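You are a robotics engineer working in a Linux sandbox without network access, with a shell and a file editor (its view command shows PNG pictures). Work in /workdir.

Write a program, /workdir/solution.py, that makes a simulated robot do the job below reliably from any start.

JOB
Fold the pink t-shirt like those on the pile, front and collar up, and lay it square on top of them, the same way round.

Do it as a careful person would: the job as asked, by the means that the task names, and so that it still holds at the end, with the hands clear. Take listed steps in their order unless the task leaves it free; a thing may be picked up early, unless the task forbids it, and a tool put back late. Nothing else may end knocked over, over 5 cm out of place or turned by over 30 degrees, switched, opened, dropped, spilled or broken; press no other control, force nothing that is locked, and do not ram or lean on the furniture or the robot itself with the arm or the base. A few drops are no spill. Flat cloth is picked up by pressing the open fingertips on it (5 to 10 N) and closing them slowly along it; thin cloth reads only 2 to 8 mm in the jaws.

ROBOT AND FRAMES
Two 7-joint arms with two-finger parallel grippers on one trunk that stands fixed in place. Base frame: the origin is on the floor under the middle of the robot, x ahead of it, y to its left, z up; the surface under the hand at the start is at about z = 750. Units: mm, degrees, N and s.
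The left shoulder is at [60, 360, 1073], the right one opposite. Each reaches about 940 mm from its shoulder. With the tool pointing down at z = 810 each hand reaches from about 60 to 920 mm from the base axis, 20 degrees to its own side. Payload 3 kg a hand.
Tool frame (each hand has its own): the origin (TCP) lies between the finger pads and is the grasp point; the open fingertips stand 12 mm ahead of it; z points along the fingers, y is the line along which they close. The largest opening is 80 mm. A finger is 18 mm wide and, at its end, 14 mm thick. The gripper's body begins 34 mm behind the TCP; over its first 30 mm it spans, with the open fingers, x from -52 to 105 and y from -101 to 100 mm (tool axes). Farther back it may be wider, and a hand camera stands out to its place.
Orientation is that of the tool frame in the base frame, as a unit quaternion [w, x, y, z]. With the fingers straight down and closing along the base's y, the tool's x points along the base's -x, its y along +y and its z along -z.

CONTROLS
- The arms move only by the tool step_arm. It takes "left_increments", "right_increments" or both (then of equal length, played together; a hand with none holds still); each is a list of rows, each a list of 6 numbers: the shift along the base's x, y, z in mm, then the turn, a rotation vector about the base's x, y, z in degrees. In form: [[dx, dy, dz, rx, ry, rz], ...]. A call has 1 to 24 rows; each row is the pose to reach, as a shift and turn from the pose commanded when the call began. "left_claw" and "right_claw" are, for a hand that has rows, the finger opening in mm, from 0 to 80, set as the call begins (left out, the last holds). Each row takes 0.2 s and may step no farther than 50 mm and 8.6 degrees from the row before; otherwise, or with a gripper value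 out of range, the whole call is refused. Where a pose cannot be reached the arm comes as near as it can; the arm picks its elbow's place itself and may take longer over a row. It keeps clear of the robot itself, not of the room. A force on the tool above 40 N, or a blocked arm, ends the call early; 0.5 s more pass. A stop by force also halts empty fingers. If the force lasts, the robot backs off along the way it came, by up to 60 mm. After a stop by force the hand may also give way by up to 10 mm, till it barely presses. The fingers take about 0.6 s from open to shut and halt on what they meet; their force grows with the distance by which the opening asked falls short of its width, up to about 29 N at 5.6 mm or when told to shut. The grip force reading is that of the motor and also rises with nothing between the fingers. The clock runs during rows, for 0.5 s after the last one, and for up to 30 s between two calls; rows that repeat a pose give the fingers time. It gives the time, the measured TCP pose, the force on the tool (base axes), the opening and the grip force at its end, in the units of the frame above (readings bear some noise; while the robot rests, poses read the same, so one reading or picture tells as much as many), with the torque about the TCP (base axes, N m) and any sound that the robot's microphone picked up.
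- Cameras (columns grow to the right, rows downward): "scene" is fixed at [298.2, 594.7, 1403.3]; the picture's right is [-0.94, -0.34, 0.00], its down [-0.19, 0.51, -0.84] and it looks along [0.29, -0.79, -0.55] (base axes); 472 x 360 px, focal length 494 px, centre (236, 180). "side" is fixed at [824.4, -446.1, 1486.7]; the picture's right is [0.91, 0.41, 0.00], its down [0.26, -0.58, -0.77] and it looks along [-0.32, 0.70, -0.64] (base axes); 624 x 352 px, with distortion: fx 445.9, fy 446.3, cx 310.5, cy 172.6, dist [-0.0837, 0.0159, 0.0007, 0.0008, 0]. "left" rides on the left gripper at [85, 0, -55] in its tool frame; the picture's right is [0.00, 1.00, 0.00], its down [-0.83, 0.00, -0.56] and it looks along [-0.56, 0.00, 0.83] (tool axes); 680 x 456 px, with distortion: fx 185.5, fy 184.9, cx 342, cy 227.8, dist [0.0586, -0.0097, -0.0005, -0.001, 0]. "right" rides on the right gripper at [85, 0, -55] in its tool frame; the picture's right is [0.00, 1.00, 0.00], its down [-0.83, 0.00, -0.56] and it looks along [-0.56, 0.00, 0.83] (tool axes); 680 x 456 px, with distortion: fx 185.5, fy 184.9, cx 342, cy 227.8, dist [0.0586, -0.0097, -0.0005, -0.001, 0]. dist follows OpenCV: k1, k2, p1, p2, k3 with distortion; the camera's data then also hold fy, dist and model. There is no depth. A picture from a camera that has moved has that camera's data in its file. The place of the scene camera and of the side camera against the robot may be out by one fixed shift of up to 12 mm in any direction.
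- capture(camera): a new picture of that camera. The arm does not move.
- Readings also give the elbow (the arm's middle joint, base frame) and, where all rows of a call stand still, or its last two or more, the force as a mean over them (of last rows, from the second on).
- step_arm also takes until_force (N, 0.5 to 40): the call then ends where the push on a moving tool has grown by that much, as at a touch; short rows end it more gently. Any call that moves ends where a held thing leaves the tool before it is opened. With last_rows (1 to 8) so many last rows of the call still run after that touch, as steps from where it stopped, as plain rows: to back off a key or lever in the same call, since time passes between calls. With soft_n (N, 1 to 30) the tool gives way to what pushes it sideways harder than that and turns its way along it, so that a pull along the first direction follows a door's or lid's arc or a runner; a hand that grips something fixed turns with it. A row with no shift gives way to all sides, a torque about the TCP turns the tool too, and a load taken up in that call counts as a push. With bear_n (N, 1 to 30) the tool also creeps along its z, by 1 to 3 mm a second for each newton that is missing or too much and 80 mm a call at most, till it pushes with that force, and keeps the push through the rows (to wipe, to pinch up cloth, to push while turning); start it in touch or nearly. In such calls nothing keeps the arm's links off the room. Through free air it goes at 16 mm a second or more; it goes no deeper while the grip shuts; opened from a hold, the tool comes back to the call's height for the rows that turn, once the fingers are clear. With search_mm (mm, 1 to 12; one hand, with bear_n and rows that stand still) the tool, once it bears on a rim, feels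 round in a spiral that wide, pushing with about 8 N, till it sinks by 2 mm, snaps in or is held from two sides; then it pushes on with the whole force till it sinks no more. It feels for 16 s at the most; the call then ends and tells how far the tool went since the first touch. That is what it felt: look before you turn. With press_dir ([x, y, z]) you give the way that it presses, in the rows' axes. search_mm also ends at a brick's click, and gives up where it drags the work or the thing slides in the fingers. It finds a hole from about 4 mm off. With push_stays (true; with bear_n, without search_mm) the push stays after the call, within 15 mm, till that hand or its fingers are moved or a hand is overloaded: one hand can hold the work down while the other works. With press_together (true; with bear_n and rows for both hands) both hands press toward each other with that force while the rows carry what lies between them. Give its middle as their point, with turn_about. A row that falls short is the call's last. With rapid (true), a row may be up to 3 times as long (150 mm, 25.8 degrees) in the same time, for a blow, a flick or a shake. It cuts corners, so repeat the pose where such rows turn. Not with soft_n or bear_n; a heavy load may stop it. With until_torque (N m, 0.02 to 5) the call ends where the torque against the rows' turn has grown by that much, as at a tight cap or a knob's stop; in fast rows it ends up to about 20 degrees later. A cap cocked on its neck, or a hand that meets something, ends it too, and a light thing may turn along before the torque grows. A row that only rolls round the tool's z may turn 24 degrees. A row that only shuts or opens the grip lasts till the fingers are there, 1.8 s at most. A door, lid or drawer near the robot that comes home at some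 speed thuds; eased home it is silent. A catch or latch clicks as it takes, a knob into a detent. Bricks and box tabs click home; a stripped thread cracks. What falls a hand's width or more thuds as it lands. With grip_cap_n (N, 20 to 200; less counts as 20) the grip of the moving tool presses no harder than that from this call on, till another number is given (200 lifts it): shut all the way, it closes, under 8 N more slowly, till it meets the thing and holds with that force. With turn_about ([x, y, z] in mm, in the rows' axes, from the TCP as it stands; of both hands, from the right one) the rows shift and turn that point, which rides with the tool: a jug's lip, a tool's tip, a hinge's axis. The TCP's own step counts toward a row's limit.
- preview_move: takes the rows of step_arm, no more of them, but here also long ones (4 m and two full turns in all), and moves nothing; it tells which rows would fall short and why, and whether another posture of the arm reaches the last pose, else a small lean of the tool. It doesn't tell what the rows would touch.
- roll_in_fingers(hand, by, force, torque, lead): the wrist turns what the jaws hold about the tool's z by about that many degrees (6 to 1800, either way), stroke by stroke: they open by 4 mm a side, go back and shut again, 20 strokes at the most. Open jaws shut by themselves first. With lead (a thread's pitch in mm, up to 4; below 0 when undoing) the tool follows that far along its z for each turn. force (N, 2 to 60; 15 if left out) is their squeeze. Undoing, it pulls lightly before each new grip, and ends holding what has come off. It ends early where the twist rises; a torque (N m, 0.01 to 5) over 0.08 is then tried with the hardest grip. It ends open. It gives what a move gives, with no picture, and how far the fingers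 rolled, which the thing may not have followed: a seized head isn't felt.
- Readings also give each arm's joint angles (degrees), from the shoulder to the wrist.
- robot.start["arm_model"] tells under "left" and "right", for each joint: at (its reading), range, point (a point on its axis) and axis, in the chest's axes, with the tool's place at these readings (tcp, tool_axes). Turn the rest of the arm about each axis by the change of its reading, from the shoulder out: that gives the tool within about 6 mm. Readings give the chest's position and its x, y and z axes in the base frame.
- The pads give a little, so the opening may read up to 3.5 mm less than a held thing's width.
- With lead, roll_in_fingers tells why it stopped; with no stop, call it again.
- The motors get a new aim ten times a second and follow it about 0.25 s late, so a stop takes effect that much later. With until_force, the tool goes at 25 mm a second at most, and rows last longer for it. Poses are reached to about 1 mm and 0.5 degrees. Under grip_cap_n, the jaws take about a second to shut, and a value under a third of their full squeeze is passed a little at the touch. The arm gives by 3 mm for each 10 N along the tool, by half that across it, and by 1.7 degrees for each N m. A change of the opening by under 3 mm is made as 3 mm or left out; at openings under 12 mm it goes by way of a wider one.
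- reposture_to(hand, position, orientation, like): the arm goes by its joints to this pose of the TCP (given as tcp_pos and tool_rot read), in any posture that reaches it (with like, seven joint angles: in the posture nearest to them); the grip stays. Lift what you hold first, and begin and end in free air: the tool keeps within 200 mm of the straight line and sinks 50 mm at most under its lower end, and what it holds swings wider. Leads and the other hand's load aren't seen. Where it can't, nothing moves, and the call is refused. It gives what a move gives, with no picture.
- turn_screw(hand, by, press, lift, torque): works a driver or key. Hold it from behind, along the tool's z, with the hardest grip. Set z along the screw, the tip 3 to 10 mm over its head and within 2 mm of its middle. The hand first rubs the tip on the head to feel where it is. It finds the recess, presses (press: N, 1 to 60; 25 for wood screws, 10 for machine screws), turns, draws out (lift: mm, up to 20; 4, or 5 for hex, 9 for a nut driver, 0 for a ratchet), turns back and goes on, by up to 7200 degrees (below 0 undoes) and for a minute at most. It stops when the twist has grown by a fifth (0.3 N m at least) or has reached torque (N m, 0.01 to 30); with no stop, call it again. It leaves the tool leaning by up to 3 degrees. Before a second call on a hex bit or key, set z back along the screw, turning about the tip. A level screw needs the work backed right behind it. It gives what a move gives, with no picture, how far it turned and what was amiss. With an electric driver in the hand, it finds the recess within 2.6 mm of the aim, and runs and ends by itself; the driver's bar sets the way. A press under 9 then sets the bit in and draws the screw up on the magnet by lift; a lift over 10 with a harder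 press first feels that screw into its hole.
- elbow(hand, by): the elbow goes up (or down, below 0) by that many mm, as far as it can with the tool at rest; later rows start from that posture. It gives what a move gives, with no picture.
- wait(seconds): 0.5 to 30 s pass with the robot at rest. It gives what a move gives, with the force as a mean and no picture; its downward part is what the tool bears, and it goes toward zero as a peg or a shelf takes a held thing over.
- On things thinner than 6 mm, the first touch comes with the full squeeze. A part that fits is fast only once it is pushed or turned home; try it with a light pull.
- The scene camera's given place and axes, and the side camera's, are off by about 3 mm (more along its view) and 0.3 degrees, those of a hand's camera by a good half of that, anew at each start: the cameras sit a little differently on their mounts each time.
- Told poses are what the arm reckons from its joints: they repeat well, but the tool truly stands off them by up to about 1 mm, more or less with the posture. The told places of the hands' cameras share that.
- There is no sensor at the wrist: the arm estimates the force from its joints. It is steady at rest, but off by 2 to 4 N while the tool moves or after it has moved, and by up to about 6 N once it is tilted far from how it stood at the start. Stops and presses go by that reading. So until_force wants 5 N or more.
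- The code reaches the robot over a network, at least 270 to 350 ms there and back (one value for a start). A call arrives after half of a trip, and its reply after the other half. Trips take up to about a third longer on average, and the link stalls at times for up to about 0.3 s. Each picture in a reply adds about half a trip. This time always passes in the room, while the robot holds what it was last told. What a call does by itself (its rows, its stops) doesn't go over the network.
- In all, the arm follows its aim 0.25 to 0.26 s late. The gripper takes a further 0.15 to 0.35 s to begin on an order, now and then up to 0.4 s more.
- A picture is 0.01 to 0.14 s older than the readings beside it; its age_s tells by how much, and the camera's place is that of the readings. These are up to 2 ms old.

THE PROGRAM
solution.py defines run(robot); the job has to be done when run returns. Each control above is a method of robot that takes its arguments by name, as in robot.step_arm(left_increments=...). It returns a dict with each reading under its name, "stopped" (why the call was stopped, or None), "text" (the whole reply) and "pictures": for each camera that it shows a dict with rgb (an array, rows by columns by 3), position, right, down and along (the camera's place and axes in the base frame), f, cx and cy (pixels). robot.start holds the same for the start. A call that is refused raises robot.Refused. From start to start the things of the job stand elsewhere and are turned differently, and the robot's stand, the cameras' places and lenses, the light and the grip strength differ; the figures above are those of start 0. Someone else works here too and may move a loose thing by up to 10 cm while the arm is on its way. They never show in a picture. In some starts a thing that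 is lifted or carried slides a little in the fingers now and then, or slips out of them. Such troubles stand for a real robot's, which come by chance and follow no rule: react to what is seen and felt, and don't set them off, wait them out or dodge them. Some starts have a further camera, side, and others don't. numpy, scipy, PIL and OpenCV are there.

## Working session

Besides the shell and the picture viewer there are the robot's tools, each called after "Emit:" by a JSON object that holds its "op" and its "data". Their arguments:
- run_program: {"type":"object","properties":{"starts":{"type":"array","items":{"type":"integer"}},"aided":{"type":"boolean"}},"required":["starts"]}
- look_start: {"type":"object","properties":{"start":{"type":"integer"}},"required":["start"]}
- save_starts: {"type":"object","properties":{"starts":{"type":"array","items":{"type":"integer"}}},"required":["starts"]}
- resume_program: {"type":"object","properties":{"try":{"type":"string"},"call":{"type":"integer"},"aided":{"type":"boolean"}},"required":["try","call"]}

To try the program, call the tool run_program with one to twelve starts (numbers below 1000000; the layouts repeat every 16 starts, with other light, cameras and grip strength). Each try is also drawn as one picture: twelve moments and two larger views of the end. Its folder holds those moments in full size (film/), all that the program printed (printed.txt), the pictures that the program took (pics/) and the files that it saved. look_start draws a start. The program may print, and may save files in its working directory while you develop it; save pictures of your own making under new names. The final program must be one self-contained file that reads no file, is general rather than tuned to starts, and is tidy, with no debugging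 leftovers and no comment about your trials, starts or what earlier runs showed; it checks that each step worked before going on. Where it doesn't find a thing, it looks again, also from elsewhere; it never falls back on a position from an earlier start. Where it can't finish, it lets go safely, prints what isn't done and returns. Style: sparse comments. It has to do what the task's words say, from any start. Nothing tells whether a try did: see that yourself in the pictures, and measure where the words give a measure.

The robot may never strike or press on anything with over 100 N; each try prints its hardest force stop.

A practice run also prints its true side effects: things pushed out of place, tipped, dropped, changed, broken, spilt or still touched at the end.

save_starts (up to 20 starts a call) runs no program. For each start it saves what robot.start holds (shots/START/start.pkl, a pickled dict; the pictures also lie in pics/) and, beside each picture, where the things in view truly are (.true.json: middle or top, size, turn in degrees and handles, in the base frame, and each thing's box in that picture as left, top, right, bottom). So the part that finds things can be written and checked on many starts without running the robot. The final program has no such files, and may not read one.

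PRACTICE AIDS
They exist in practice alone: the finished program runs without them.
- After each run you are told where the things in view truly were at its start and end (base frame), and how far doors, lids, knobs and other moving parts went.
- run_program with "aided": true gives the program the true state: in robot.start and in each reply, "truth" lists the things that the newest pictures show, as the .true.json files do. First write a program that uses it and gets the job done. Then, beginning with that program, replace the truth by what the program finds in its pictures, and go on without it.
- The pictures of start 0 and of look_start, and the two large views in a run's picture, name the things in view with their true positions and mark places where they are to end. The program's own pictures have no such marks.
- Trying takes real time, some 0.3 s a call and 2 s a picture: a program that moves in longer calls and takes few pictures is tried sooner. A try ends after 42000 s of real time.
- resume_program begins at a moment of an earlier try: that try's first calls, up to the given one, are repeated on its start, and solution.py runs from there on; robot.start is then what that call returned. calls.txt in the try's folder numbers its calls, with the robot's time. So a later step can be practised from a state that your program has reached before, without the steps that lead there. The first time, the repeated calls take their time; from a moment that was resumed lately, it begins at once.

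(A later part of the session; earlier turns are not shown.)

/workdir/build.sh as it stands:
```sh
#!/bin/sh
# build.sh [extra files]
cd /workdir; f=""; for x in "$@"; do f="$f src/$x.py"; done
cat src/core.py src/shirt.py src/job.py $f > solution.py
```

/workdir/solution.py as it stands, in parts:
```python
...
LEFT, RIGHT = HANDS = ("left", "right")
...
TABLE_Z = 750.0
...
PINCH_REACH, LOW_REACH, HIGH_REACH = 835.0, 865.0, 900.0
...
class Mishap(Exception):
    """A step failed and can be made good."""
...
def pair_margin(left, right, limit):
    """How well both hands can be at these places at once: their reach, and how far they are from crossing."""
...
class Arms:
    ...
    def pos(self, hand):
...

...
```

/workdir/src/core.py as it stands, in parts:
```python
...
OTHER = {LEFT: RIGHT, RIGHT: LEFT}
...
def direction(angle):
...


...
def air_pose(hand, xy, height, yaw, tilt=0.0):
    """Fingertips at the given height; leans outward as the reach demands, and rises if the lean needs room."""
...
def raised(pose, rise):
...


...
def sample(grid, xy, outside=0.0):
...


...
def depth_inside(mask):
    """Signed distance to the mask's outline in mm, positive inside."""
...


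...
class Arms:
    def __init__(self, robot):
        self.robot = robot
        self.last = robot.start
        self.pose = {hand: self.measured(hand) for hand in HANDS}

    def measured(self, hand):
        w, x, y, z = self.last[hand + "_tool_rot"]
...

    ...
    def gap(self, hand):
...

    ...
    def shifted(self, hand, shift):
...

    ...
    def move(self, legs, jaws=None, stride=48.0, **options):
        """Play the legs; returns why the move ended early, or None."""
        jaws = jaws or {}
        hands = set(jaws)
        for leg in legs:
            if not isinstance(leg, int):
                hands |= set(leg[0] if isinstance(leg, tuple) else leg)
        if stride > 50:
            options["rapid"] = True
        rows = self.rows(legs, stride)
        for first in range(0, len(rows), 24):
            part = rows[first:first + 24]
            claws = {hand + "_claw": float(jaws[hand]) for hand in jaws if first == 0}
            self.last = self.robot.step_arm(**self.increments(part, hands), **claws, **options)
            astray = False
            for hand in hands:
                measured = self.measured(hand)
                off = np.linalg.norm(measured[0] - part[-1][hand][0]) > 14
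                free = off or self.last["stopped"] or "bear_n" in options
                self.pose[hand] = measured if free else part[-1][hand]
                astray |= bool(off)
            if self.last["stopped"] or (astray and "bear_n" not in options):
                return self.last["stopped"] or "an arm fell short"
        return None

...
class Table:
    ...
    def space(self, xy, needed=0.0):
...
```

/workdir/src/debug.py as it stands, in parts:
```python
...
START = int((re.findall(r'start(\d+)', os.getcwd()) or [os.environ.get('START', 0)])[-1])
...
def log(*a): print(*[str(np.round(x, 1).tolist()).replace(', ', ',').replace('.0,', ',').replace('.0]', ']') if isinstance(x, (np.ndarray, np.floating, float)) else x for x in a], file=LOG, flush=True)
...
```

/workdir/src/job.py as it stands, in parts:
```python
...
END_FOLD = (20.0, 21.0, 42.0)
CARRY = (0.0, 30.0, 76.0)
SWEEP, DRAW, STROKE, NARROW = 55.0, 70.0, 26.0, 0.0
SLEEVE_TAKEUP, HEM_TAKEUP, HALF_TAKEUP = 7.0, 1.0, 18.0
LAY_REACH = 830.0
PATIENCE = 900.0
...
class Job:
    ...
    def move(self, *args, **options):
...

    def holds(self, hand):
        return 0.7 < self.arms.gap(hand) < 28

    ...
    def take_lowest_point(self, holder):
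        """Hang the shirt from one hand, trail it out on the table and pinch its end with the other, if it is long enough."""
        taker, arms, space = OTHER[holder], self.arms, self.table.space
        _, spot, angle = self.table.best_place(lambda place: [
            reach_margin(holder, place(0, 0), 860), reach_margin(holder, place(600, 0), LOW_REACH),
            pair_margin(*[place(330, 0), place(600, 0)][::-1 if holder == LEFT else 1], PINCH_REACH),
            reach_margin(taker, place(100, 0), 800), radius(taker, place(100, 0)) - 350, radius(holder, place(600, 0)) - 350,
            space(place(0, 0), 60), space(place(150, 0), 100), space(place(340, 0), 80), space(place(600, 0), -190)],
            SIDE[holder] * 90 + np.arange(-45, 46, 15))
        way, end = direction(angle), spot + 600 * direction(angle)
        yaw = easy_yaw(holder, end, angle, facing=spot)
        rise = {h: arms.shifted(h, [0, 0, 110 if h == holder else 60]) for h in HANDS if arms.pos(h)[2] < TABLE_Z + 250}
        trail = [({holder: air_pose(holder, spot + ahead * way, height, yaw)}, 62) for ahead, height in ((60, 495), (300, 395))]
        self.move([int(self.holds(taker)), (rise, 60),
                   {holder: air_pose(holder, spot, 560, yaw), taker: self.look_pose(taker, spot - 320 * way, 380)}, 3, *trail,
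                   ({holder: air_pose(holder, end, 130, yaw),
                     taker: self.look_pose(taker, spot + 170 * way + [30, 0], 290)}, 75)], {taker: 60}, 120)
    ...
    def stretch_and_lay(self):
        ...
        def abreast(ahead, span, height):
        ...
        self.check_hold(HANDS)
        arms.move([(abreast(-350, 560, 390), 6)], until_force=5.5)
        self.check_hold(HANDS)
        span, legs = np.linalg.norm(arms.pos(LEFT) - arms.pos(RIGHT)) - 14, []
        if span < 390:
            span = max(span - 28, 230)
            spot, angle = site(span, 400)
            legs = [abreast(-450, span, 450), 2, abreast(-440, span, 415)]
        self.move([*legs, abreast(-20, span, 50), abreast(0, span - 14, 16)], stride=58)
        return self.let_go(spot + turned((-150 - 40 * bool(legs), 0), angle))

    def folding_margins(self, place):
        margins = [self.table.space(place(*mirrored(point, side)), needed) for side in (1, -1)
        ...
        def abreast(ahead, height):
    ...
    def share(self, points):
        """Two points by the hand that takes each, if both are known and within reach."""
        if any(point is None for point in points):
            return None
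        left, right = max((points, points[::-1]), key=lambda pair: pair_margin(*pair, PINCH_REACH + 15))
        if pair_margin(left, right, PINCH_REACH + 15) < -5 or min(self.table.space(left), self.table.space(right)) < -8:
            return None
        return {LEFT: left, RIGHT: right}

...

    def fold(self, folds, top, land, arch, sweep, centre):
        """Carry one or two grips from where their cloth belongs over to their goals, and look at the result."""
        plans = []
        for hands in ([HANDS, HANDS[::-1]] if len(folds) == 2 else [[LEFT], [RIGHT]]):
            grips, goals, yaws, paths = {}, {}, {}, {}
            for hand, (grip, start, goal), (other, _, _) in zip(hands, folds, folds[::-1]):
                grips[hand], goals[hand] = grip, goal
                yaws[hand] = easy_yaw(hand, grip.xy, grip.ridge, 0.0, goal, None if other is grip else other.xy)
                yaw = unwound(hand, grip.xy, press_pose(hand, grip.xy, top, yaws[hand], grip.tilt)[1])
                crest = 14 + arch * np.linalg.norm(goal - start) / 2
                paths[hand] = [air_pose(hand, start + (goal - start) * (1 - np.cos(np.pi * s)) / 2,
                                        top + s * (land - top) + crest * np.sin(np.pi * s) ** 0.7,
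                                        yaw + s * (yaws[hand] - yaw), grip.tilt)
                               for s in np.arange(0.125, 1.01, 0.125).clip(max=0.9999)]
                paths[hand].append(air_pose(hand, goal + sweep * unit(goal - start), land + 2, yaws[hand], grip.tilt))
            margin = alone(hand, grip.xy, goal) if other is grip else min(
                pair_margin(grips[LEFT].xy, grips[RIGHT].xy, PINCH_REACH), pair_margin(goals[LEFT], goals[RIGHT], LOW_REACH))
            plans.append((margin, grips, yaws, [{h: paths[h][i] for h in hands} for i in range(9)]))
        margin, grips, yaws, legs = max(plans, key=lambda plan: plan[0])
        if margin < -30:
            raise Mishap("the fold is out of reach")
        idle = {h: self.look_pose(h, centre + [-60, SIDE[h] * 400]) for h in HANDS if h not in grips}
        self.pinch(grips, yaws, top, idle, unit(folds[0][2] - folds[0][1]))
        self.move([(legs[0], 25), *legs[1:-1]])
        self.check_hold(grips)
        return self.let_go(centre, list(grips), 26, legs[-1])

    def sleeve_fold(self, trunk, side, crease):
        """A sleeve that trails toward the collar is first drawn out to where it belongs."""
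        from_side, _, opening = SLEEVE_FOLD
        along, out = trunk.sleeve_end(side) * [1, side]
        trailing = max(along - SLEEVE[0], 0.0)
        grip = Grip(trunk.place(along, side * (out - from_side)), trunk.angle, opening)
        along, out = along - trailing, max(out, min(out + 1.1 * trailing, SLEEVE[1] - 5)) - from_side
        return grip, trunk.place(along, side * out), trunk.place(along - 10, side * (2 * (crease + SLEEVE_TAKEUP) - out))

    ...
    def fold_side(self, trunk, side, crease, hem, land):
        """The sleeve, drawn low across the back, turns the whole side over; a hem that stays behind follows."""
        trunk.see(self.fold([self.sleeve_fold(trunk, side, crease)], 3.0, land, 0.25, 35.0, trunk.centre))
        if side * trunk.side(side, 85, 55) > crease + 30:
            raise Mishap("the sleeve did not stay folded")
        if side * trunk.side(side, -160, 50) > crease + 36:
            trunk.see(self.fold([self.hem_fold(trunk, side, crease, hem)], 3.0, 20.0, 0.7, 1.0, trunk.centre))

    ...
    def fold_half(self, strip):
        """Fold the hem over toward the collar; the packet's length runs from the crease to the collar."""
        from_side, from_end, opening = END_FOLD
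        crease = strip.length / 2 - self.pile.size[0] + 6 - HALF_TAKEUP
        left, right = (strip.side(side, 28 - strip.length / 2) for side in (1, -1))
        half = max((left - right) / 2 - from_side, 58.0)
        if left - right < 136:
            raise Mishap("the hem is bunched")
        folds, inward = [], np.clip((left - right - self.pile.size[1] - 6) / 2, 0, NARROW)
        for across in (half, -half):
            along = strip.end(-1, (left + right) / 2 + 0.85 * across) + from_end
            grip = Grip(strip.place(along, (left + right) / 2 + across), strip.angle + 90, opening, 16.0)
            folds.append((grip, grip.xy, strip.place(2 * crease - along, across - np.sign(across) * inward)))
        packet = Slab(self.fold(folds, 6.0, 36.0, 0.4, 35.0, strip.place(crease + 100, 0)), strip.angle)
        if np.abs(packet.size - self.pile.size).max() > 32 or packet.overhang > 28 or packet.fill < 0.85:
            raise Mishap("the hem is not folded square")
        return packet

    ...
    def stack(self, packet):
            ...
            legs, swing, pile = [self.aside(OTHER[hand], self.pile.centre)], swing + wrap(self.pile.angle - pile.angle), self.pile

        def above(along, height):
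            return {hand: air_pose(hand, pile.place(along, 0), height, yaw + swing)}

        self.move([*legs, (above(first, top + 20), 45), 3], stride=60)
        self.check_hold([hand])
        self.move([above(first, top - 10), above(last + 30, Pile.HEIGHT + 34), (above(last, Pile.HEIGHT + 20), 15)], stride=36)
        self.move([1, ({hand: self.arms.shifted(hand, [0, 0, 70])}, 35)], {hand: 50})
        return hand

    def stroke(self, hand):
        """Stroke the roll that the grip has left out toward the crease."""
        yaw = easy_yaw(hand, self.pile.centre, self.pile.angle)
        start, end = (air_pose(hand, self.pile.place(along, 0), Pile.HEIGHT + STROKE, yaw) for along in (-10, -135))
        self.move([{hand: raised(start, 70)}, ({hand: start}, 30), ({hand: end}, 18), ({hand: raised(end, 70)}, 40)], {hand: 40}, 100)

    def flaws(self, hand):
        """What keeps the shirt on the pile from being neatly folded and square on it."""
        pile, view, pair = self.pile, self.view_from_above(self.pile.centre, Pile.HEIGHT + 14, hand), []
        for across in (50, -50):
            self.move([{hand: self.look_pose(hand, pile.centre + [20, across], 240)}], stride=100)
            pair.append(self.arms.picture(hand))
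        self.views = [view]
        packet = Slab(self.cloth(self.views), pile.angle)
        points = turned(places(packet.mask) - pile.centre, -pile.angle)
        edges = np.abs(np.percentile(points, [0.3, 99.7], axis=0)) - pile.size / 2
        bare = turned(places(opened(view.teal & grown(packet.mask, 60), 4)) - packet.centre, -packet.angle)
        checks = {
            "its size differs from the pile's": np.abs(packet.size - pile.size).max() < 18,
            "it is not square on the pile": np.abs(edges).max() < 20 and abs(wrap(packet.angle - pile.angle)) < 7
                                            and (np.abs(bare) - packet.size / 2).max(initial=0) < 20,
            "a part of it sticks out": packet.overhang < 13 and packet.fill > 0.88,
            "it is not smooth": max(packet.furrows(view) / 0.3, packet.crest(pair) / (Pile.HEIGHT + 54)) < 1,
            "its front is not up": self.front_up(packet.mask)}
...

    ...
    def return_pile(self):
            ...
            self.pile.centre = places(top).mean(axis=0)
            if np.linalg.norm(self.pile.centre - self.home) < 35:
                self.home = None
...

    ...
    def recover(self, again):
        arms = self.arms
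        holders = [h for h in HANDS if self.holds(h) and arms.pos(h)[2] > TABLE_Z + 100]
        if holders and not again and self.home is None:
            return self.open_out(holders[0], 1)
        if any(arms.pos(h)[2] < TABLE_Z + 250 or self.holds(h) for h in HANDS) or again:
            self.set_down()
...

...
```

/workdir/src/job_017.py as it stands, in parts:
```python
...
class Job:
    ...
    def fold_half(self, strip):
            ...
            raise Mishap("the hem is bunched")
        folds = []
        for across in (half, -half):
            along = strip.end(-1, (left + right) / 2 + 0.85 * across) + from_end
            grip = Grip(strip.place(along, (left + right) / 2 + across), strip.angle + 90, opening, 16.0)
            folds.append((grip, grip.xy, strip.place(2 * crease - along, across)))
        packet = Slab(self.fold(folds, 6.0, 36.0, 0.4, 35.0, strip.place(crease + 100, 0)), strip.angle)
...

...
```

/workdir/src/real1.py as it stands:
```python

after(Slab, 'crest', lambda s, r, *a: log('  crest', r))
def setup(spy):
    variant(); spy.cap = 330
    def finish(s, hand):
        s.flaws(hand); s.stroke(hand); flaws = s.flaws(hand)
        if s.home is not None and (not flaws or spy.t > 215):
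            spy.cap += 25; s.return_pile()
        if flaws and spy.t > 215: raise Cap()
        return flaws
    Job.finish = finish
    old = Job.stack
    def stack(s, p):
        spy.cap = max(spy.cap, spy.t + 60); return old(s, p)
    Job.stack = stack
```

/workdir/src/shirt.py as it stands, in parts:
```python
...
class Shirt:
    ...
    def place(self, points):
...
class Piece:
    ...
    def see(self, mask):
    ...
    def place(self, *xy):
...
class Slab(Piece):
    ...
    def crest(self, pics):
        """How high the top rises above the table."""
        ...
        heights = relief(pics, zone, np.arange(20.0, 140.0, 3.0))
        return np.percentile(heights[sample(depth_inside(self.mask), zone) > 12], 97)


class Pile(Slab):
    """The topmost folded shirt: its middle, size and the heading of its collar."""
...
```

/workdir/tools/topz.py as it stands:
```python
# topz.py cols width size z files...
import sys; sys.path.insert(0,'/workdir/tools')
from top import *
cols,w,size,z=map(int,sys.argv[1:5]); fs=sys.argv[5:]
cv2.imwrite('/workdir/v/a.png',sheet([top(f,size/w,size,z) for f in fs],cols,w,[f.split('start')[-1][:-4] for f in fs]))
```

```bash
cd /workdir && python - <<'E'
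import re
p='src/job.py'; s=open(p).read()
def rep(a,b,n=1):
    global s
    assert s.count(a)>=1,(a,s.count(a))
    s=s.replace(a,b) if n==0 else s.replace(a,b,n)
rep("""CARRY = (0.0, 30.0, 76.0)
SWEEP, DRAW, STROKE, NARROW = 55.0, 70.0, 26.0, 0.0
SLEEVE_TAKEUP, HEM_TAKEUP, HALF_TAKEUP = 7.0, 1.0, 18.0
""","""CARRY = (0.0, 28.0, 74.0)
SWEEP, DRAW, STROKE, UNCURL, STROKES = 55.0, 70.0, 32.0, 75.0, (0.0,)
SLEEVE_SHIFT, SLEEVE_BOW, SLEEVE_ARCH = 10.0, 30.0, 0.3
SLEEVE_TAKEUP, HEM_TAKEUP, HALF_TAKEUP = 8.0, 2.0, 18.0
""")
rep("""        taker, arms, space = OTHER[holder], self.arms, self.table.space
""","""        taker, arms, space = OTHER[holder], self.arms, self.table.space
        from_pile = -depth_inside(self.pile.mask)
""")
rep("""space(place(340, 0), 80), space(place(600, 0), -190)],
""","""space(place(340, 0), 80), space(place(600, 0), -190),
            sample(from_pile, place(470, 0)) - 90, sample(from_pile, place(600, 0)) - 50],
""")
rep("def fold(self, folds, top, land, arch, sweep, centre):","def fold(self, folds, top, land, arch, sweep, centre, bow=0.0):")
rep("""start + (goal - start) * (1 - np.cos(np.pi * s)) / 2,
""","""start + (goal - start) * (1 - np.cos(np.pi * s)) / 2 + bow * np.sin(np.pi * s),
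""")
rep("trunk.place(along - 10, side","trunk.place(along + SLEEVE_SHIFT, side")
rep("""        trunk.see(self.fold([self.sleeve_fold(trunk, side, crease)], 3.0, land, 0.25, 35.0, trunk.centre))
""","""        bow = -SLEEVE_BOW * direction(trunk.angle)
        trunk.see(self.fold([self.sleeve_fold(trunk, side, crease)], 3.0, land, SLEEVE_ARCH, 35.0, trunk.centre, bow))
""")
rep("> crease + 36:","> crease + 18:")
rep("""        folds, inward = [], np.clip((left - right - self.pile.size[1] - 6) / 2, 0, NARROW)
""","""        folds = []
""")
rep("across - np.sign(across) * inward)))","across)))")
rep("""        self.move([1, ({hand: self.arms.shifted(hand, [0, 0, 70])}, 35)], {hand: 50})
        return hand
""","""        end = above(last - UNCURL, Pile.HEIGHT + STROKE)
        self.move([1, *[(above(last - 20, Pile.HEIGHT + STROKE - 2), 12), (end, 18)] * bool(UNCURL),
                   ({hand: raised(end[hand], 60)}, 35)], {hand: 50})
        return hand
""")
rep("""        start, end = (air_pose(hand, self.pile.place(along, 0), Pile.HEIGHT + STROKE, yaw) for along in (-10, -135))
        self.move([{hand: raised(start, 70)}, ({hand: start}, 30), ({hand: end}, 18), ({hand: raised(end, 70)}, 40)], {hand: 40}, 100)
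""","""        legs = []
        for across in STROKES:
            start, end = (air_pose(hand, self.pile.place(along, across), Pile.HEIGHT + STROKE, yaw) for along in (-18, -135))
            legs += [{hand: raised(start, 60)}, ({hand: start}, 30), ({hand: end}, 20), ({hand: raised(end, 60)}, 40)]
        self.move(legs, {hand: 80}, 100)
""")
rep("packet.crest(pair) / (Pile.HEIGHT + 54)","packet.crest(pair) / (Pile.HEIGHT + 58)")
rep("self.home) < 35:","self.home) < 28:")
open(p,'w').write(s)
p='src/shirt.py'; s=open(p).read()
rep("""        return np.percentile(heights[sample(depth_inside(self.mask), zone) > 12], 97)
""","""        matched = heights[(sample(depth_inside(self.mask), zone) > 12) & (heights < 116)]
        return np.percentile(matched, 98) if len(matched) else np.inf
""")
open(p,'w').write(s)
E
cat > src/var1.py <<'E'

def variant():
    global SLEEVE_SHIFT, SLEEVE_BOW, SLEEVE_ARCH, UNCURL, STROKES
    k = [0, 1, 2, 5, 6, 9, 12, 13, 15, 7, 4, 8, 10, 11, 3, 14].index(START % 16) % 12
    SLEEVE_SHIFT, SLEEVE_BOW, SLEEVE_ARCH = [(8, 30, 0.3), (18, 35, 0.3), (13, 15, 0.25)][k % 3]
    UNCURL = [75, 75, 75, 0][k % 4]
    STROKES = [(0,), (35, -35)][k // 2 % 2]
    log('VARIANT', SLEEVE_SHIFT, SLEEVE_BOW, SLEEVE_ARCH, UNCURL, STROKES)
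E
./build.sh debug var1 ghost && for n in 0 4 13; do python tools/dry.py $n | grep -v "^#" | tail -7 | cut -c1-160; done
```

```text
  sleeve 1 [511.2,-224] [511.2,-224] [503.3,22.1]
  SLAB [605,-0] angle 180.0 LxW 400.0 178.0 over 5.0 fill 99.7
  SLAB [510,-0] angle 180.0 LxW 214.0 178.0 over 3.0 fill 98.6
  SLAB [541,-416.8] angle -1.3 LxW 222.2 182.0 over 0.6 fill 100.0
  FLAWS []
done
done 108 4
  sleeve 1 [399.9,196.9] [399.9,196.9] [525.3,407.1]
  SLAB [603.6,327.4] angle 145.0 LxW 399.8 177.9 over 4.9 fill 99.7
  SLAB [526.2,381.8] angle 144.9 LxW 214.5 177.7 over 3.0 fill 98.4
  SLAB [757.4,127.5] angle 50.2 LxW 221.7 180.4 over 0.8 fill 99.9
  FLAWS []
done
done 141 4
  sleeve 1 [583.4,-348.3] [583.4,-348.3] [502.4,-117.1]
  SLAB [614.3,-108.8] angle 195.0 LxW 399.7 178.2 over 5.5 fill 99.7
  SLAB [522.9,-133.3] angle 194.9 LxW 214.6 178.2 over 3.5 fill 98.2
  SLAB [637.5,-616.5] angle 4.5 LxW 221.8 180.7 over 0.9 fill 100.3
  FLAWS []
done
done 107 3
```

```bash
cd /workdir && sed -i 's/55.0, 70.0, 32.0, 75.0, (0.0,)/55.0, 70.0, 32.0, 90.0, (0.0,)/' src/job.py && sed -i 's/\[75, 75, 75, 0\]/[90, 90, 90, 0]/' src/var1.py && python tools/topz.py 8 230 700 755 $(for x in 145:023 145:031 148:024 148:032 148:050 149:022 149:031 149:042 153:022 153:044 153:053 153:064 156:023 156:031 159:022 159:038 144:023 144:031 146:022 150:022 150:030 151:024 152:022 157:021; do echo runs/020_start${x%:*}/cap${x#*:}_right.pkl; done); grep -h -E "SHIRT|laid" runs/020_start1{45,48,49,53,56,59}/log.txt | cut -c1-110 | head -60
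```

```text
  SHIRT err 50.8 [659.8,-53.8] 152.0 scale [86,86] crease [0,400] area 30.9
  SHIRT err 7.2 [866.2,-47.9] 22.3 scale [87.2,105.6] crease [330.7,-6.3] area 75.2
  laid sleeves
  SHIRT err 46.2 [824.4,-70.8] 18.8 scale [86,88.4] crease [0,400] area 49.1
  SHIRT err 3.4 [803.2,-12.4] 221.4 scale [100.4,100.8] crease [139.5,47.6] area 91.7
  laid sleeves
  SHIRT err 5.2 [749.2,-5] 0.2 scale [105.4,97.7] crease [2.6,99] area 111.3
  SHIRT err 7.6 [676.2,-0.5] -3.5 scale [102.6,96.9] crease [266.5,167.8] area 130.5
  SHIRT err 56.2 [752.2,300.5] 259.0 scale [86,86] crease [0,400] area 31.4
  SHIRT err 11.0 [839.7,259.3] 311.8 scale [86,100.3] crease [40.2,-2.5] area 67.1
  laid corners
  SHIRT err 42.1 [787.9,287.1] 328.2 scale [86,86] crease [0,400] area 56.3
  SHIRT err 6.9 [775.4,297.2] 209.4 scale [98.3,100.8] crease [135.1,38] area 87.9
  SHIRT err 4.4 [795.2,272.7] 126.7 scale [104.7,100.7] crease [218.7,40.9] area 93.9
  laid sleeves
  SHIRT err 5.4 [748.8,302.7] 353.0 scale [103.5,98.3] crease [-0.4,80.3] area 102.0
  SHIRT err 5.4 [612.4,317] 145.7 scale [105.4,97.9] crease [0,400] area 144.7
  SHIRT err 5.5 [639.5,262.5] 327.7 scale [100.7,99] crease [264.9,172.9] area 136.3
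  SHIRT err 55.7 [655.7,-256.1] 211.9 scale [86,86] crease [0,400] area 30.8
  SHIRT err 4.1 [755.6,-291.8] 146.0 scale [106.3,99.8] crease [219.1,34.3] area 92.5
  laid sleeves
  SHIRT err 51.5 [491.2,-124.7] 83.7 scale [86,86] crease [0,400] area 43.2
  SHIRT err 53.4 [483.8,-280.9] 68.6 scale [86,86] crease [0,400] area 29.4
  SHIRT err 6.3 [756.6,-277.3] 236.4 scale [108.3,102] crease [141.2,37.3] area 97.7
  laid sleeves
  SHIRT err 5.9 [709.5,-348.3] 6.2 scale [98.5,96.3] crease [-0.8,81.4] area 94.1
  SHIRT err 2.8 [560.1,-246.8] 205.8 scale [101.7,98.1] crease [335.4,196.5] area 138.2
  SHIRT err 4.3 [615.4,-261.9] 24.7 scale [103.8,99.5] crease [262.9,177.1] area 141.1
  SHIRT err 55.5 [692.9,-130.5] 238.1 scale [86,86] crease [0,400] area 31.5
  SHIRT err 51.7 [756.6,-229.5] 4.6 scale [86,94.5] crease [0,400] area 54.1
  SHIRT err 6.9 [751.3,-214.7] 163.0 scale [98.3,86.7] crease [219.5,72.5] area 88.1
  laid sleeves
  SHIRT err 43.6 [537.2,-29.9] 70.2 scale [86,86] crease [0,400] area 48.1
  SHIRT err 46.3 [515.3,-196.4] 279.1 scale [86,86] crease [0,400] area 23.8
  SHIRT err 3.4 [842.2,-244.8] 329.0 scale [99.9,98.7] crease [39.9,-33.7] area 82.2
  laid sleeves
  SHIRT err 3.5 [712.6,-262] 13.4 scale [105.3,98.4] crease [360.1,81.8] area 103.7
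  SHIRT err 3.9 [610.3,-186.8] 207.7 scale [103.5,100.3] crease [102.7,189.9] area 143.5
  SHIRT err 3.4 [634.3,-218.6] 23.3 scale [105.9,98.6] crease [264,176.5] area 142.0
  SHIRT err 49.1 [696.6,46.2] 229.9 scale [86,86] crease [0,400] area 31.2
  SHIRT err 5.1 [847.7,-29.5] 232.8 scale [86.1,102.1] crease [127,0.6] area 69.3
  laid diagonal
  SHIRT err 7.6 [863.8,-31.6] 235.7 scale [99.9,86.3] crease [132.9,0.6] area 66.3
  SHIRT err 7.3 [833.6,-46.7] 212.3 scale [95,97.7] crease [144.7,24] area 77.4
  laid sleeves
  SHIRT err 6.4 [786.1,-15.3] 363.5 scale [101.7,98.8] crease [-2,78.5] area 100.8
  SHIRT err 4.1 [560,-11.2] 181.1 scale [106.3,98.6] crease [335.4,193.8] area 144.3
  SHIRT err 56.5 [729.8,-188.8] 219.0 scale [86,86] crease [0,400] area 31.6
  SHIRT err 4.5 [790.5,-260.1] 144.4 scale [102.8,100.6] crease [220.5,65.9] area 103.5
  SHIRT err 3.5 [723,-262.5] 11.3 scale [107.9,98.7] crease [-1.4,109.6] area 119.3
  SHIRT err 3.4 [631.2,-165.1] 203.6 scale [101.2,98.4] crease [113.9,471.3] area 140.2
```

View /workdir/v/a.png

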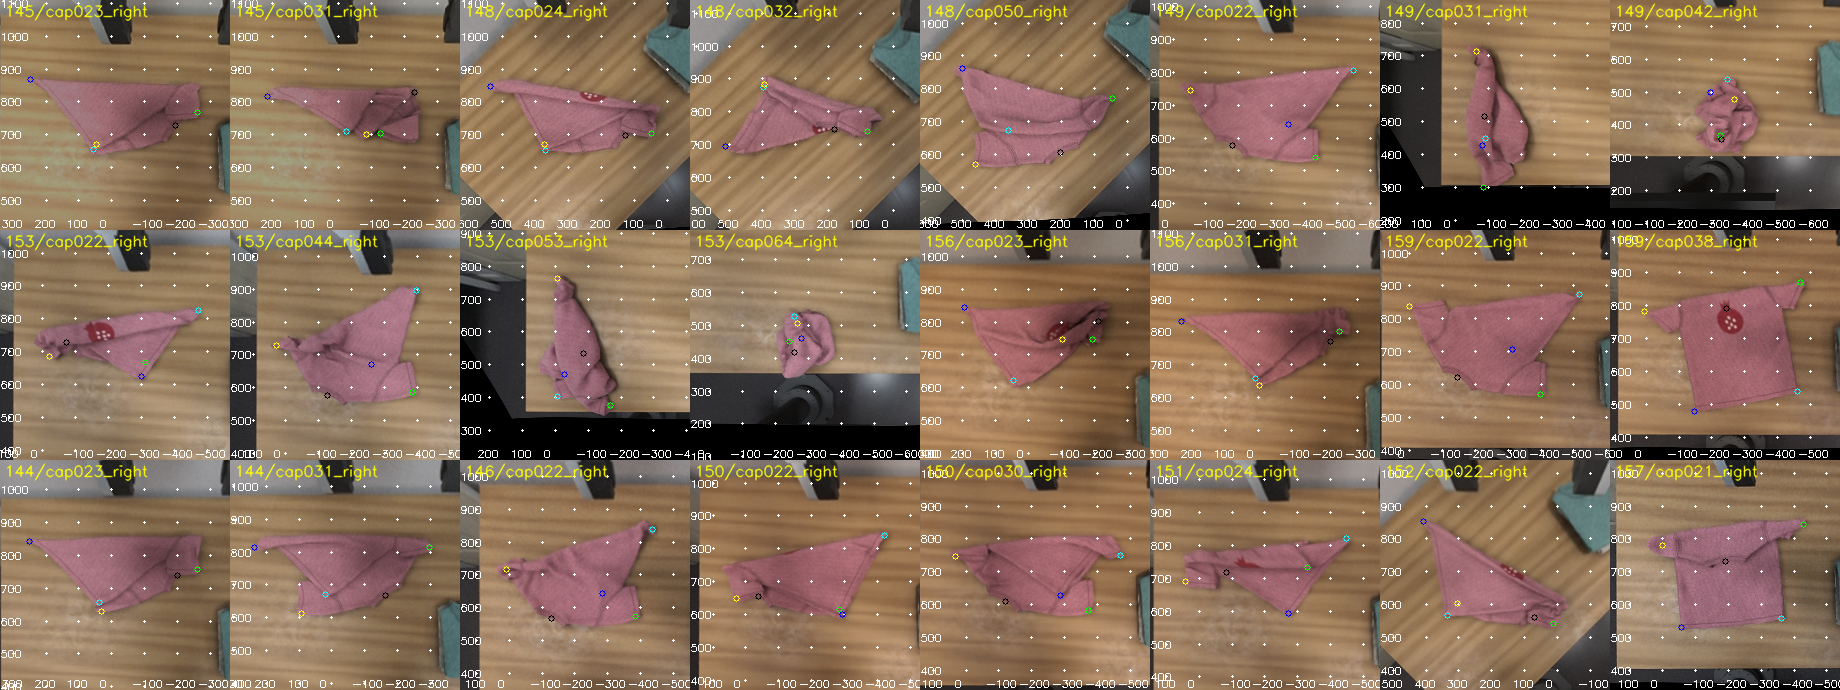

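```bash
cd /workdir && grep -E "^#(2[3-9]|3[0-9]|4[0-2]) " runs/020_start149/log.txt | cut -c1-210; grep -E "^#(4[5-9]|5[0-3]) " runs/020_start153/log.txt | cut -c1-210; grep -B1 -A12 "^#22 " runs/020_start159/log.txt | cut -c1-200; grep -h "until\|changed by" runs/020_*/log.txt | sed 's/stopped.*//' | cut -c1-150
```

```text
#23 press<pinch t=54.1 +3.9 9r 44s l [753,-54,765] f[-2,1,5] g41.9 j3=23 | r [550,-427,765] f[-1,1,3] g41.9 j3=-2 
#24 press<pinch t=55.2 +1.1 1r 44s l [753,-54,765] f[-1,0,5] g41.9 j3=23 | r [551,-428,764] f[-3,0,7] g41.9 j3=-2 
#25 pinch<lay_by_corners t=61.0 +5.8 1r 274s l [753,-54,765] f[-1,0,6] g4.5 j3=23 | r [551,-428,764] f[-1,0,9] g4.3 j3=-1 
#26 stretch_and_lay<lay_by_corners t=64.5 +3.5 8r 196s l [371,-161,1152] f[0,0,1] g4.3 j3=30 | r [441,-559,1152] f[0,1,0] g4.3 j3=-14 
#27 stretch_and_lay<lay_by_corners t=67.6 +3.1 13r 155s l [364,-116,1152] f[-1,1,2] g4.3 j3=29 | r [450,-605,1152] f[-1,0,0] g2.1 j3=-18 stopped in row 10 (left hand): the force on the tool changed by as much a
#28 stretch_and_lay<lay_by_corners t=71.3 +3.7 10r 231s l [708,-69,779] f[-1,1,1] g4.3 j3=14 | r [789,-531,779] f[-2,1,1] g0.0 j3=-8 
#29 look<let_go t=75.0 +3.7 8r 99s l [608,-135,1162] f[0,0,3] g46.3 j3=11 | r [620,-506,1161] f[-1,1,-1] g46.2 j3=-27 
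#31 cap right [[427,-81,782],[450,-91,753],[299,-86,753],[712,-65,766]] neck [514,-88,763] open 0.32 top 813.0
#32 press<pinch t=79.8 +4.8 8r 96s l [553,278,1162] f[0,0,1] g46.3 j3=0 | r [590,-102,774] f[-2,2,1] g42.1 j3=-8 
#33 press<pinch t=80.9 +1.1 1r 62s r [590,-102,773] f[-2,1,1] g42.1 j3=-8 
#34 press<pinch t=82.0 +1.1 1r 60s r [590,-102,772] f[-1,1,2] g42.1 j3=-7 
#35 press<pinch t=83.0 +1.0 1r 64s r [591,-102,770] f[-2,2,5] g42.3 j3=-8 
#36 pinch<pick_up t=88.9 +5.9 1r 345s r [591,-102,770] f[-3,1,5] g7.4 j3=-7 
#37 take_lowest_point<open_out t=95.2 +6.3 23r 285s l [508,-203,1054] f[0,0,2] g60.3 j3=15 | r [364,-619,893] f[-1,2,-1] g6.4 j3=-65 
#39 put_down<open_out t=100.3 +5.1 14r 251s l [403,51,1162] f[-1,0,2] g60.3 j3=11 | r [380,-330,813] f[-2,1,2] g6.3 j3=-11 
#40 look<let_go t=103.2 +2.9 6r 145s l [459,-149,1162] f[0,0,2] g60.3 j3=19 | r [463,-512,1162] f[-1,2,0] g46.3 j3=-24 
#42 cap right [[500,-297,768],[538,-348,752],[369,-326,751],[476,-370,772]] neck [354,-328,784] open 0.21 top 841.0
#45 press<pinch t=130.1 +4.9 9r 49s l [728,20,762] f[-2,-2,0] g41.9 j3=21 | r [595,-382,765] f[0,0,5] g42.1 j3=6 
#46 press<pinch t=131.1 +1.0 1r 31s l [729,20,762] f[-3,-2,3] g42.0 j3=21 | r [595,-382,765] f[0,0,5] g42.1 j3=6 
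#47 pinch<lay_by_corners t=137.0 +5.9 1r 205s l [728,20,762] f[-5,-1,4] g3.8 j3=21 | r [595,-382,765] f[0,-1,5] g4.8 j3=6 
#48 stretch_and_lay<lay_by_corners t=140.1 +3.1 7r 90s l [402,-111,1151] f[-2,0,0] g3.8 j3=40 | r [470,-508,1152] f[0,1,0] g4.8 j3=1 
#49 stretch_and_lay<lay_by_corners t=143.6 +3.5 14r 97s l [392,-53,1151] f[0,-1,-1] g3.8 j3=36 | r [480,-566,1153] f[-1,0,0] g3.4 j3=-2 stopped in row 12 (left hand): the force on the tool changed by as much as
#50 stretch_and_lay<lay_by_corners t=147.6 +4.0 10r 155s l [736,-8,779] f[-1,-3,0] g3.8 j3=19 | r [822,-493,779] f[-1,1,0] g0.0 j3=3 
#51 look<let_go t=151.4 +3.8 8r 86s l [645,-92,1162] f[-1,0,0] g46.1 j3=16 | r [650,-456,1161] f[0,0,1] g45.6 j3=-9 
#53 cap right [[470,-27,775],[402,-7,752],[375,-167,751],[761,-7,752]] neck [535,-87,768] open 0.33 top 798.0
#20 look<let_go t=63.9 +3.9 8r 86s l [661,-71,1161] f[-1,-2,2] g46.2 j3=9 | r [680,-446,1161] f[-1,1,2] g46.2 j3=8 
#22 cap right [[706,-312,752],[873,-516,757],[570,-399,751],[836,0,757]] neck [621,-146,752] open 0.7 top 775.0
  SHIRT err 4.5 [790.5,-260.1] 144.4 scale [102.8,100.6] crease [220.5,65.9] area 103.5
  TRUNK err 26.6 [728.5,-253.8] 358.1 scale [73,103.3]
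#23 press<pinch t=68.4 +4.5 7r 73s l [699,-11,1162] f[1,-1,1] g46.2 j3=8 | r [845,-454,767] f[-1,0,5] g50.2 j3=7 
#24 pinch<pick_up t=70.7 +2.3 1r 115s r [845,-454,768] f[0,1,3] g5.3 j3=7 
  place 16.2 [710,0] -120.0
#25 take_lowest_point<open_out t=77.4 +6.7 24r 364s l [625,-120,1052] f[1,-1,1] g60.1 j3=10 | r [411,-518,892] f[-2,1,-1] g5.3 j3=0 
#27 press<pinch t=80.7 +3.3 9r 162s l [542,-174,765] f[-1,-1,8] g42.2 j3=18 
#28 pinch<take_lowest_point t=86.6 +5.9 1r 315s l [542,-174,765] f[-1,-1,5] g5.0 j3=19 
  place 29.1 [510,-320] 60.0
#29 take_lowest_point<open_out t=94.0 +7.4 24r 309s l [809,198,892] f[2,2,0] g4.6 j3=22 | r [628,-173,1052] f[-2,1,1] g60.4 j3=35 
#30 cap right [[591,84,753],[567,-123,752],[615,-196,752],[814,205,884]] neck [751,0,753] open 0.34 top 891.0
#31 press<pinch t=97.5 +3.5 9r 127s r [610,-187,765] f[-2,-1,6] g42.2 j3=29 
#19 stretch_and_lay<open_out t=51.2 +3.5 12r 222s l [470,245,1152] f[0,-4,2] g3.5 j3=21 | r [470,-283,1152] f[1,5,-2] g5.1 j3=17 
#27 stretch_and_lay<lay_by_corners t=75.9 +3.9 12r 216s l [472,257,1151] f[0,-4,1] g3.2 j3=20 | r [470,-298,1151] f[-1,4,0] g4.5 j3=12 
#35 stretch_and_lay<lay_by_corners t=99.1 +3.6 14r 171s l [468,236,1152] f[-1,-5,1] g3.8 j3=12 | r [472,-277,1152] f[0,4,0] g4.8 j3=13 
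#118 stretch_and_lay<lay_by_corners t=300.1 +2.9 12r 107s l [471,233,1152] f[0,-5,1] g4.2 j3=30 | r [470,-270,1151] f[1,4,0] g3.8 j3=17 
#19 stretch_and_lay<open_out t=56.2 +3.2 12r 165s l [481,246,1152] f[-1,-1,0] g5.3 j3=19 | r [480,-267,1151] f[2,1,0] g4.5 j3=19 
#27 stretch_and_lay<lay_by_corners t=78.2 +2.1 15r 108s l [480,210,1152] f[-1,-1,-1] g4.5 j3=20 | r [480,-229,1153] f[0,2,0] g3.9 j3=13 
#56 stretch_and_lay<lay_by_corners t=156.9 +3.0 12r 69s l [480,239,1153] f[-2,-4,0] g3.1 j3=8 | r [480,-260,1151] f[-2,1,-2] g3.4 j3=20 
#18 stretch_and_lay<open_out t=54.1 +4.0 13r 222s l [370,-46,1152] f[0,-4,0] g4.8 j3=32 | r [464,-575,1153] f[-1,3,0] g3.7 j3=4 
#26 stretch_and_lay<lay_by_corners t=76.9 +3.4 14r 181s l [373,-71,1152] f[1,-5,1] g6.5 j3=31 | r [458,-552,1149] f[1,2,0] g4.8 j3=-8 
#101 stretch_and_lay<open_out t=258.7 +3.4 12r 108s l [368,-52,1153] f[0,-3,0] g4.4 j3=32 | r [460,-570,1154] f[-2,3,-1] g3.4 j3=11 
#118 stretch_and_lay<open_out t=299.5 +3.9 17r 105s l [372,-68,1152] f[1,-4,1] g3.4 j3=32 | r [458,-554,1151] f[0,3,0] g4.1 j3=-1 
#20 stretch_and_lay<open_out t=54.5 +3.4 12r 176s l [511,598,1152] f[-1,-2,-2] g3.0 j3=-5 | r [421,82,1152] f[3,3,-2] g4.4 j3=25 
#28 stretch_and_lay<lay_by_corners t=73.9 +2.3 20r 148s l [498,527,1154] f[-1,-2,-1] g5.2 j3=-14 | r [431,156,1152] f[0,3,-1] g3.0 j3=20 
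#46 stretch_and_lay<open_out t=131.4 +2.3 12r 60s l [507,575,1151] f[0,0,0] g4.8 j3=-6 | r [424,107,1152] f[1,2,-2] g4.4 j3=27 
#65 stretch_and_lay<open_out t=191.2 +3.9 12r 116s l [512,611,1152] f[-1,-3,-1] g4.4 j3=0 | r [418,71,1152] f[-1,6,-3] g4.1 j3=30 
#73 stretch_and_lay<lay_by_corners t=214.4 +2.1 13r 60s l [506,563,1150] f[-1,-3,0] g4.4 j3=-7 | r [426,117,1151] f[2,6,-3] g4.1 j3=27 
#18 stretch_and_lay<open_out t=42.6 +3.7 13r 216s l [359,-104,1152] f[1,-3,1] g5.3 j3=30 | r [451,-619,1151] f[-2,5,-1] g2.9 j3=-3 
#27 stretch_and_lay<lay_by_corners t=67.6 +3.1 13r 155s l [364,-116,1152] f[-1,1,2] g4.3 j3=29 | r [450,-605,1152] f[-1,0,0] g2.1 j3=-18 
#56 stretch_and_lay<open_out t=150.0 +3.6 12r 146s l [358,-98,1152] f[1,-4,2] g3.2 j3=32 | r [449,-623,1152] f[-1,6,0] g4.1 j3=-37 
#64 stretch_and_lay<lay_by_corners t=174.0 +2.3 13r 81s l [366,-134,1152] f[1,-4,1] g4.3 j3=46 | r [445,-588,1153] f[-2,6,0] g4.5 j3=-46 
#18 stretch_and_lay<open_out t=49.2 +3.6 14r 193s l [390,-15,1153] f[2,-4,-2] g3.6 j3=30 | r [481,-526,1153] f[0,4,0] g3.0 j3=8 
#26 stretch_and_lay<lay_by_corners t=71.5 +2.8 12r 187s l [393,-24,1151] f[2,-3,-1] g4.8 j3=27 | r [478,-519,1151] f[0,4,0] g3.0 j3=-5 
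#36 stretch_and_lay<lay_by_corners t=95.5 +3.0 14r 186s l [393,-29,1153] f[3,-4,-2] g3.8 j3=26 | r [478,-511,1153] f[0,4,0] g4.4 j3=-16 
#108 stretch_and_lay<open_out t=268.4 +3.1 20r 101s l [399,-61,1151] f[1,-3,0] g4.8 j3=33 | r [471,-479,1151] f[1,3,-2] g3.2 j3=19 
#116 stretch_and_lay<lay_by_corners t=290.9 +3.3 22r 79s l [397,-70,1153] f[2,-3,0] g4.4 j3=32 | r [472,-474,1153] f[0,5,-1] g4.4 j3=7 
#20 stretch_and_lay<open_out t=57.2 +3.7 13r 175s l [379,4,1152] f[0,-3,-1] g4.6 j3=28 | r [473,-527,1153] f[0,3,-1] g4.0 j3=-4 
#29 stretch_and_lay<lay_by_corners t=75.0 +2.0 24r 102s l [401,-122,1152] f[0,-5,0] g3.6 j3=25 | r [450,-399,1150] f[-1,8,1] g3.4 j3=-12 
#18 stretch_and_lay<open_out t=48.2 +2.9 12r 119s l [544,584,1152] f[-1,-1,0] g3.4 j3=4 | r [291,145,1152] f[0,1,-1] g4.4 j3=33 
#27 stretch_and_lay<lay_by_corners t=71.2 +2.2 12r 113s l [537,570,1152] f[-1,-2,-2] g3.8 j3=-1 | r [299,161,1152] f[0,2,-2] g5.5 j3=30 
#36 stretch_and_lay<lay_by_corners t=91.5 +1.7 16r 101s l [517,540,1152] f[1,0,0] g4.6 j3=-9 | r [315,190,1153] f[-1,0,0] g4.8 j3=28 
#79 draw_pile<stack t=197.4 +1.6 5r 109s r [820,-141,806] f[-1,1,-1] g80.0 j3=-6 
#18 stretch_and_lay<open_out t=57.5 +3.8 14r 204s l [390,-53,1153] f[-1,-4,1] g3.4 j3=30 | r [481,-571,1151] f[0,4,0] g3.6 j3=9 
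#49 stretch_and_lay<lay_by_corners t=143.6 +3.5 14r 97s l [392,-53,1151] f[0,-1,-1] g3.8 j3=36 | r [480,-566,1153] f[-1,0,0] g3.4 j3=-2 
#81 stretch_and_lay<open_out t=225.1 +4.2 12r 120s l [387,-35,1152] f[0,-4,0] g2.7 j3=33 | r [483,-586,1153] f[-1,5,0] g4.1 j3=-10 
#89 stretch_and_lay<lay_by_corners t=247.8 +2.7 13r 88s l [394,-76,1153] f[-2,-2,-1] g4.8 j3=29 | r [479,-546,1151] f[0,2,1] g3.5 j3=-10 
#19 stretch_and_lay<open_out t=56.3 +3.2 20r 209s l [470,194,1152] f[1,-1,0] g4.7 j3=32 | r [470,-234,1152] f[2,2,-1] g7.0 j3=20 
#27 stretch_and_lay<lay_by_corners t=79.6 +3.9 17r 203s l [470,230,1151] f[0,-2,0] g4.3 j3=31 | r [470,-270,1152] f[2,4,0] g6.6 j3=14 
#55 stretch_and_lay<lay_by_corners t=153.3 +3.2 13r 92s l [470,233,1152] f[1,-2,0] g4.7 j3=27 | r [472,-272,1152] f[2,4,-2] g3.1 j3=12 
#17 stretch_and_lay<open_out t=45.7 +3.3 17r 225s l [425,-30,1152] f[-2,-4,0] g4.2 j3=26 | r [508,-490,1153] f[0,5,0] g4.2 j3=12 
#34 stretch_and_lay<open_out t=106.0 +3.0 12r 123s l [422,-53,1151] f[2,-2,0] g4.6 j3=33 | r [510,-549,1152] f[-1,1,-1] g3.6 j3=28 
```

```bash
cd /workdir && python - <<'E'
p='src/job.py'; s=open(p).read()
def rep(a,b):
    global s
    assert s.count(a)==1,(a,s.count(a))
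    s=s.replace(a,b)
rep("""abreast(0, span - 14, 16)], stride=58)
""","""abreast(0, span - 14, 16)], stride=58)
        if self.holds(LEFT) != self.holds(RIGHT):
            raise Mishap("the cloth slipped out")
""")
rep("""        holders = [h for h in HANDS if self.holds(h) and arms.pos(h)[2] > TABLE_Z + 100]
""","""        holders = [h for h in HANDS if self.holds(h)]
""")
rep("""        if any(arms.pos(h)[2] < TABLE_Z + 250 or self.holds(h) for h in HANDS) or again:""","""        if holders or again or min(arms.pos(h)[2] for h in HANDS) < TABLE_Z + 250:""")
rep("""key=lambda pair: pair_margin(*pair, PINCH_REACH + 15))
        if pair_margin(left, right, PINCH_REACH + 15) < -5 or""","""key=lambda pair: pair_margin(*pair, LOW_REACH))
        if pair_margin(left, right, LOW_REACH - 5) < -5 or""")
open(p,'w').write(s)
E
sed -i 's/k = \[0, 1, 2.*$/k = [0, 1, 2, 5, 6, 9, 10, 13, 15, 7, 4, 8, 12, 11, 3, 14].index(START % 16) % 12/' src/var1.py
sed -i 's/spy.cap = 330/spy.cap = 310/' src/real1.py
./build.sh debug var1 ghost && for n in 1 8 15; do python tools/dry.py $n | tail -1; done; cp src/job.py src/job_021.py; cp src/shirt.py src/shirt_021.py; ./build.sh debug var1 real1; python -c "import ast;ast.parse(open('solution.py').read())"
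```

```text
done 107 3
done 138 4
done 106 3
```

```bash
cd /workdir && python - <<'E'
def edit(p,pairs):
    s=open(p).read()
    for a,b in pairs:
        assert s.count(a)==1,(a,s.count(a))
        s=s.replace(a,b)
    open(p,'w').write(s)
edit('src/core.py',[("""        self.pose = {hand: self.measured(hand) for hand in HANDS}
""","""        self.pose = {hand: self.measured(hand) for hand in HANDS}
        self.jaws = {hand: self.gap(hand) for hand in HANDS}
"""),("""        hands = set(jaws)
""","""        self.jaws.update(jaws)
        hands = set(jaws)
""")])
edit('src/job.py',[("return 0.7 < self.arms.gap(hand) < 28","return self.arms.jaws[hand] == 0 and 0.7 < self.arms.gap(hand) < 28")])
E
./build.sh debug var1 ghost && for n in 1 8 15; do python tools/dry.py $n | tail -1; done; cp src/job.py src/job_021.py; cp src/core.py src/core_021.py; ./build.sh debug var1 real1
```

```text
done 107 3
done 138 4
done 106 3
```

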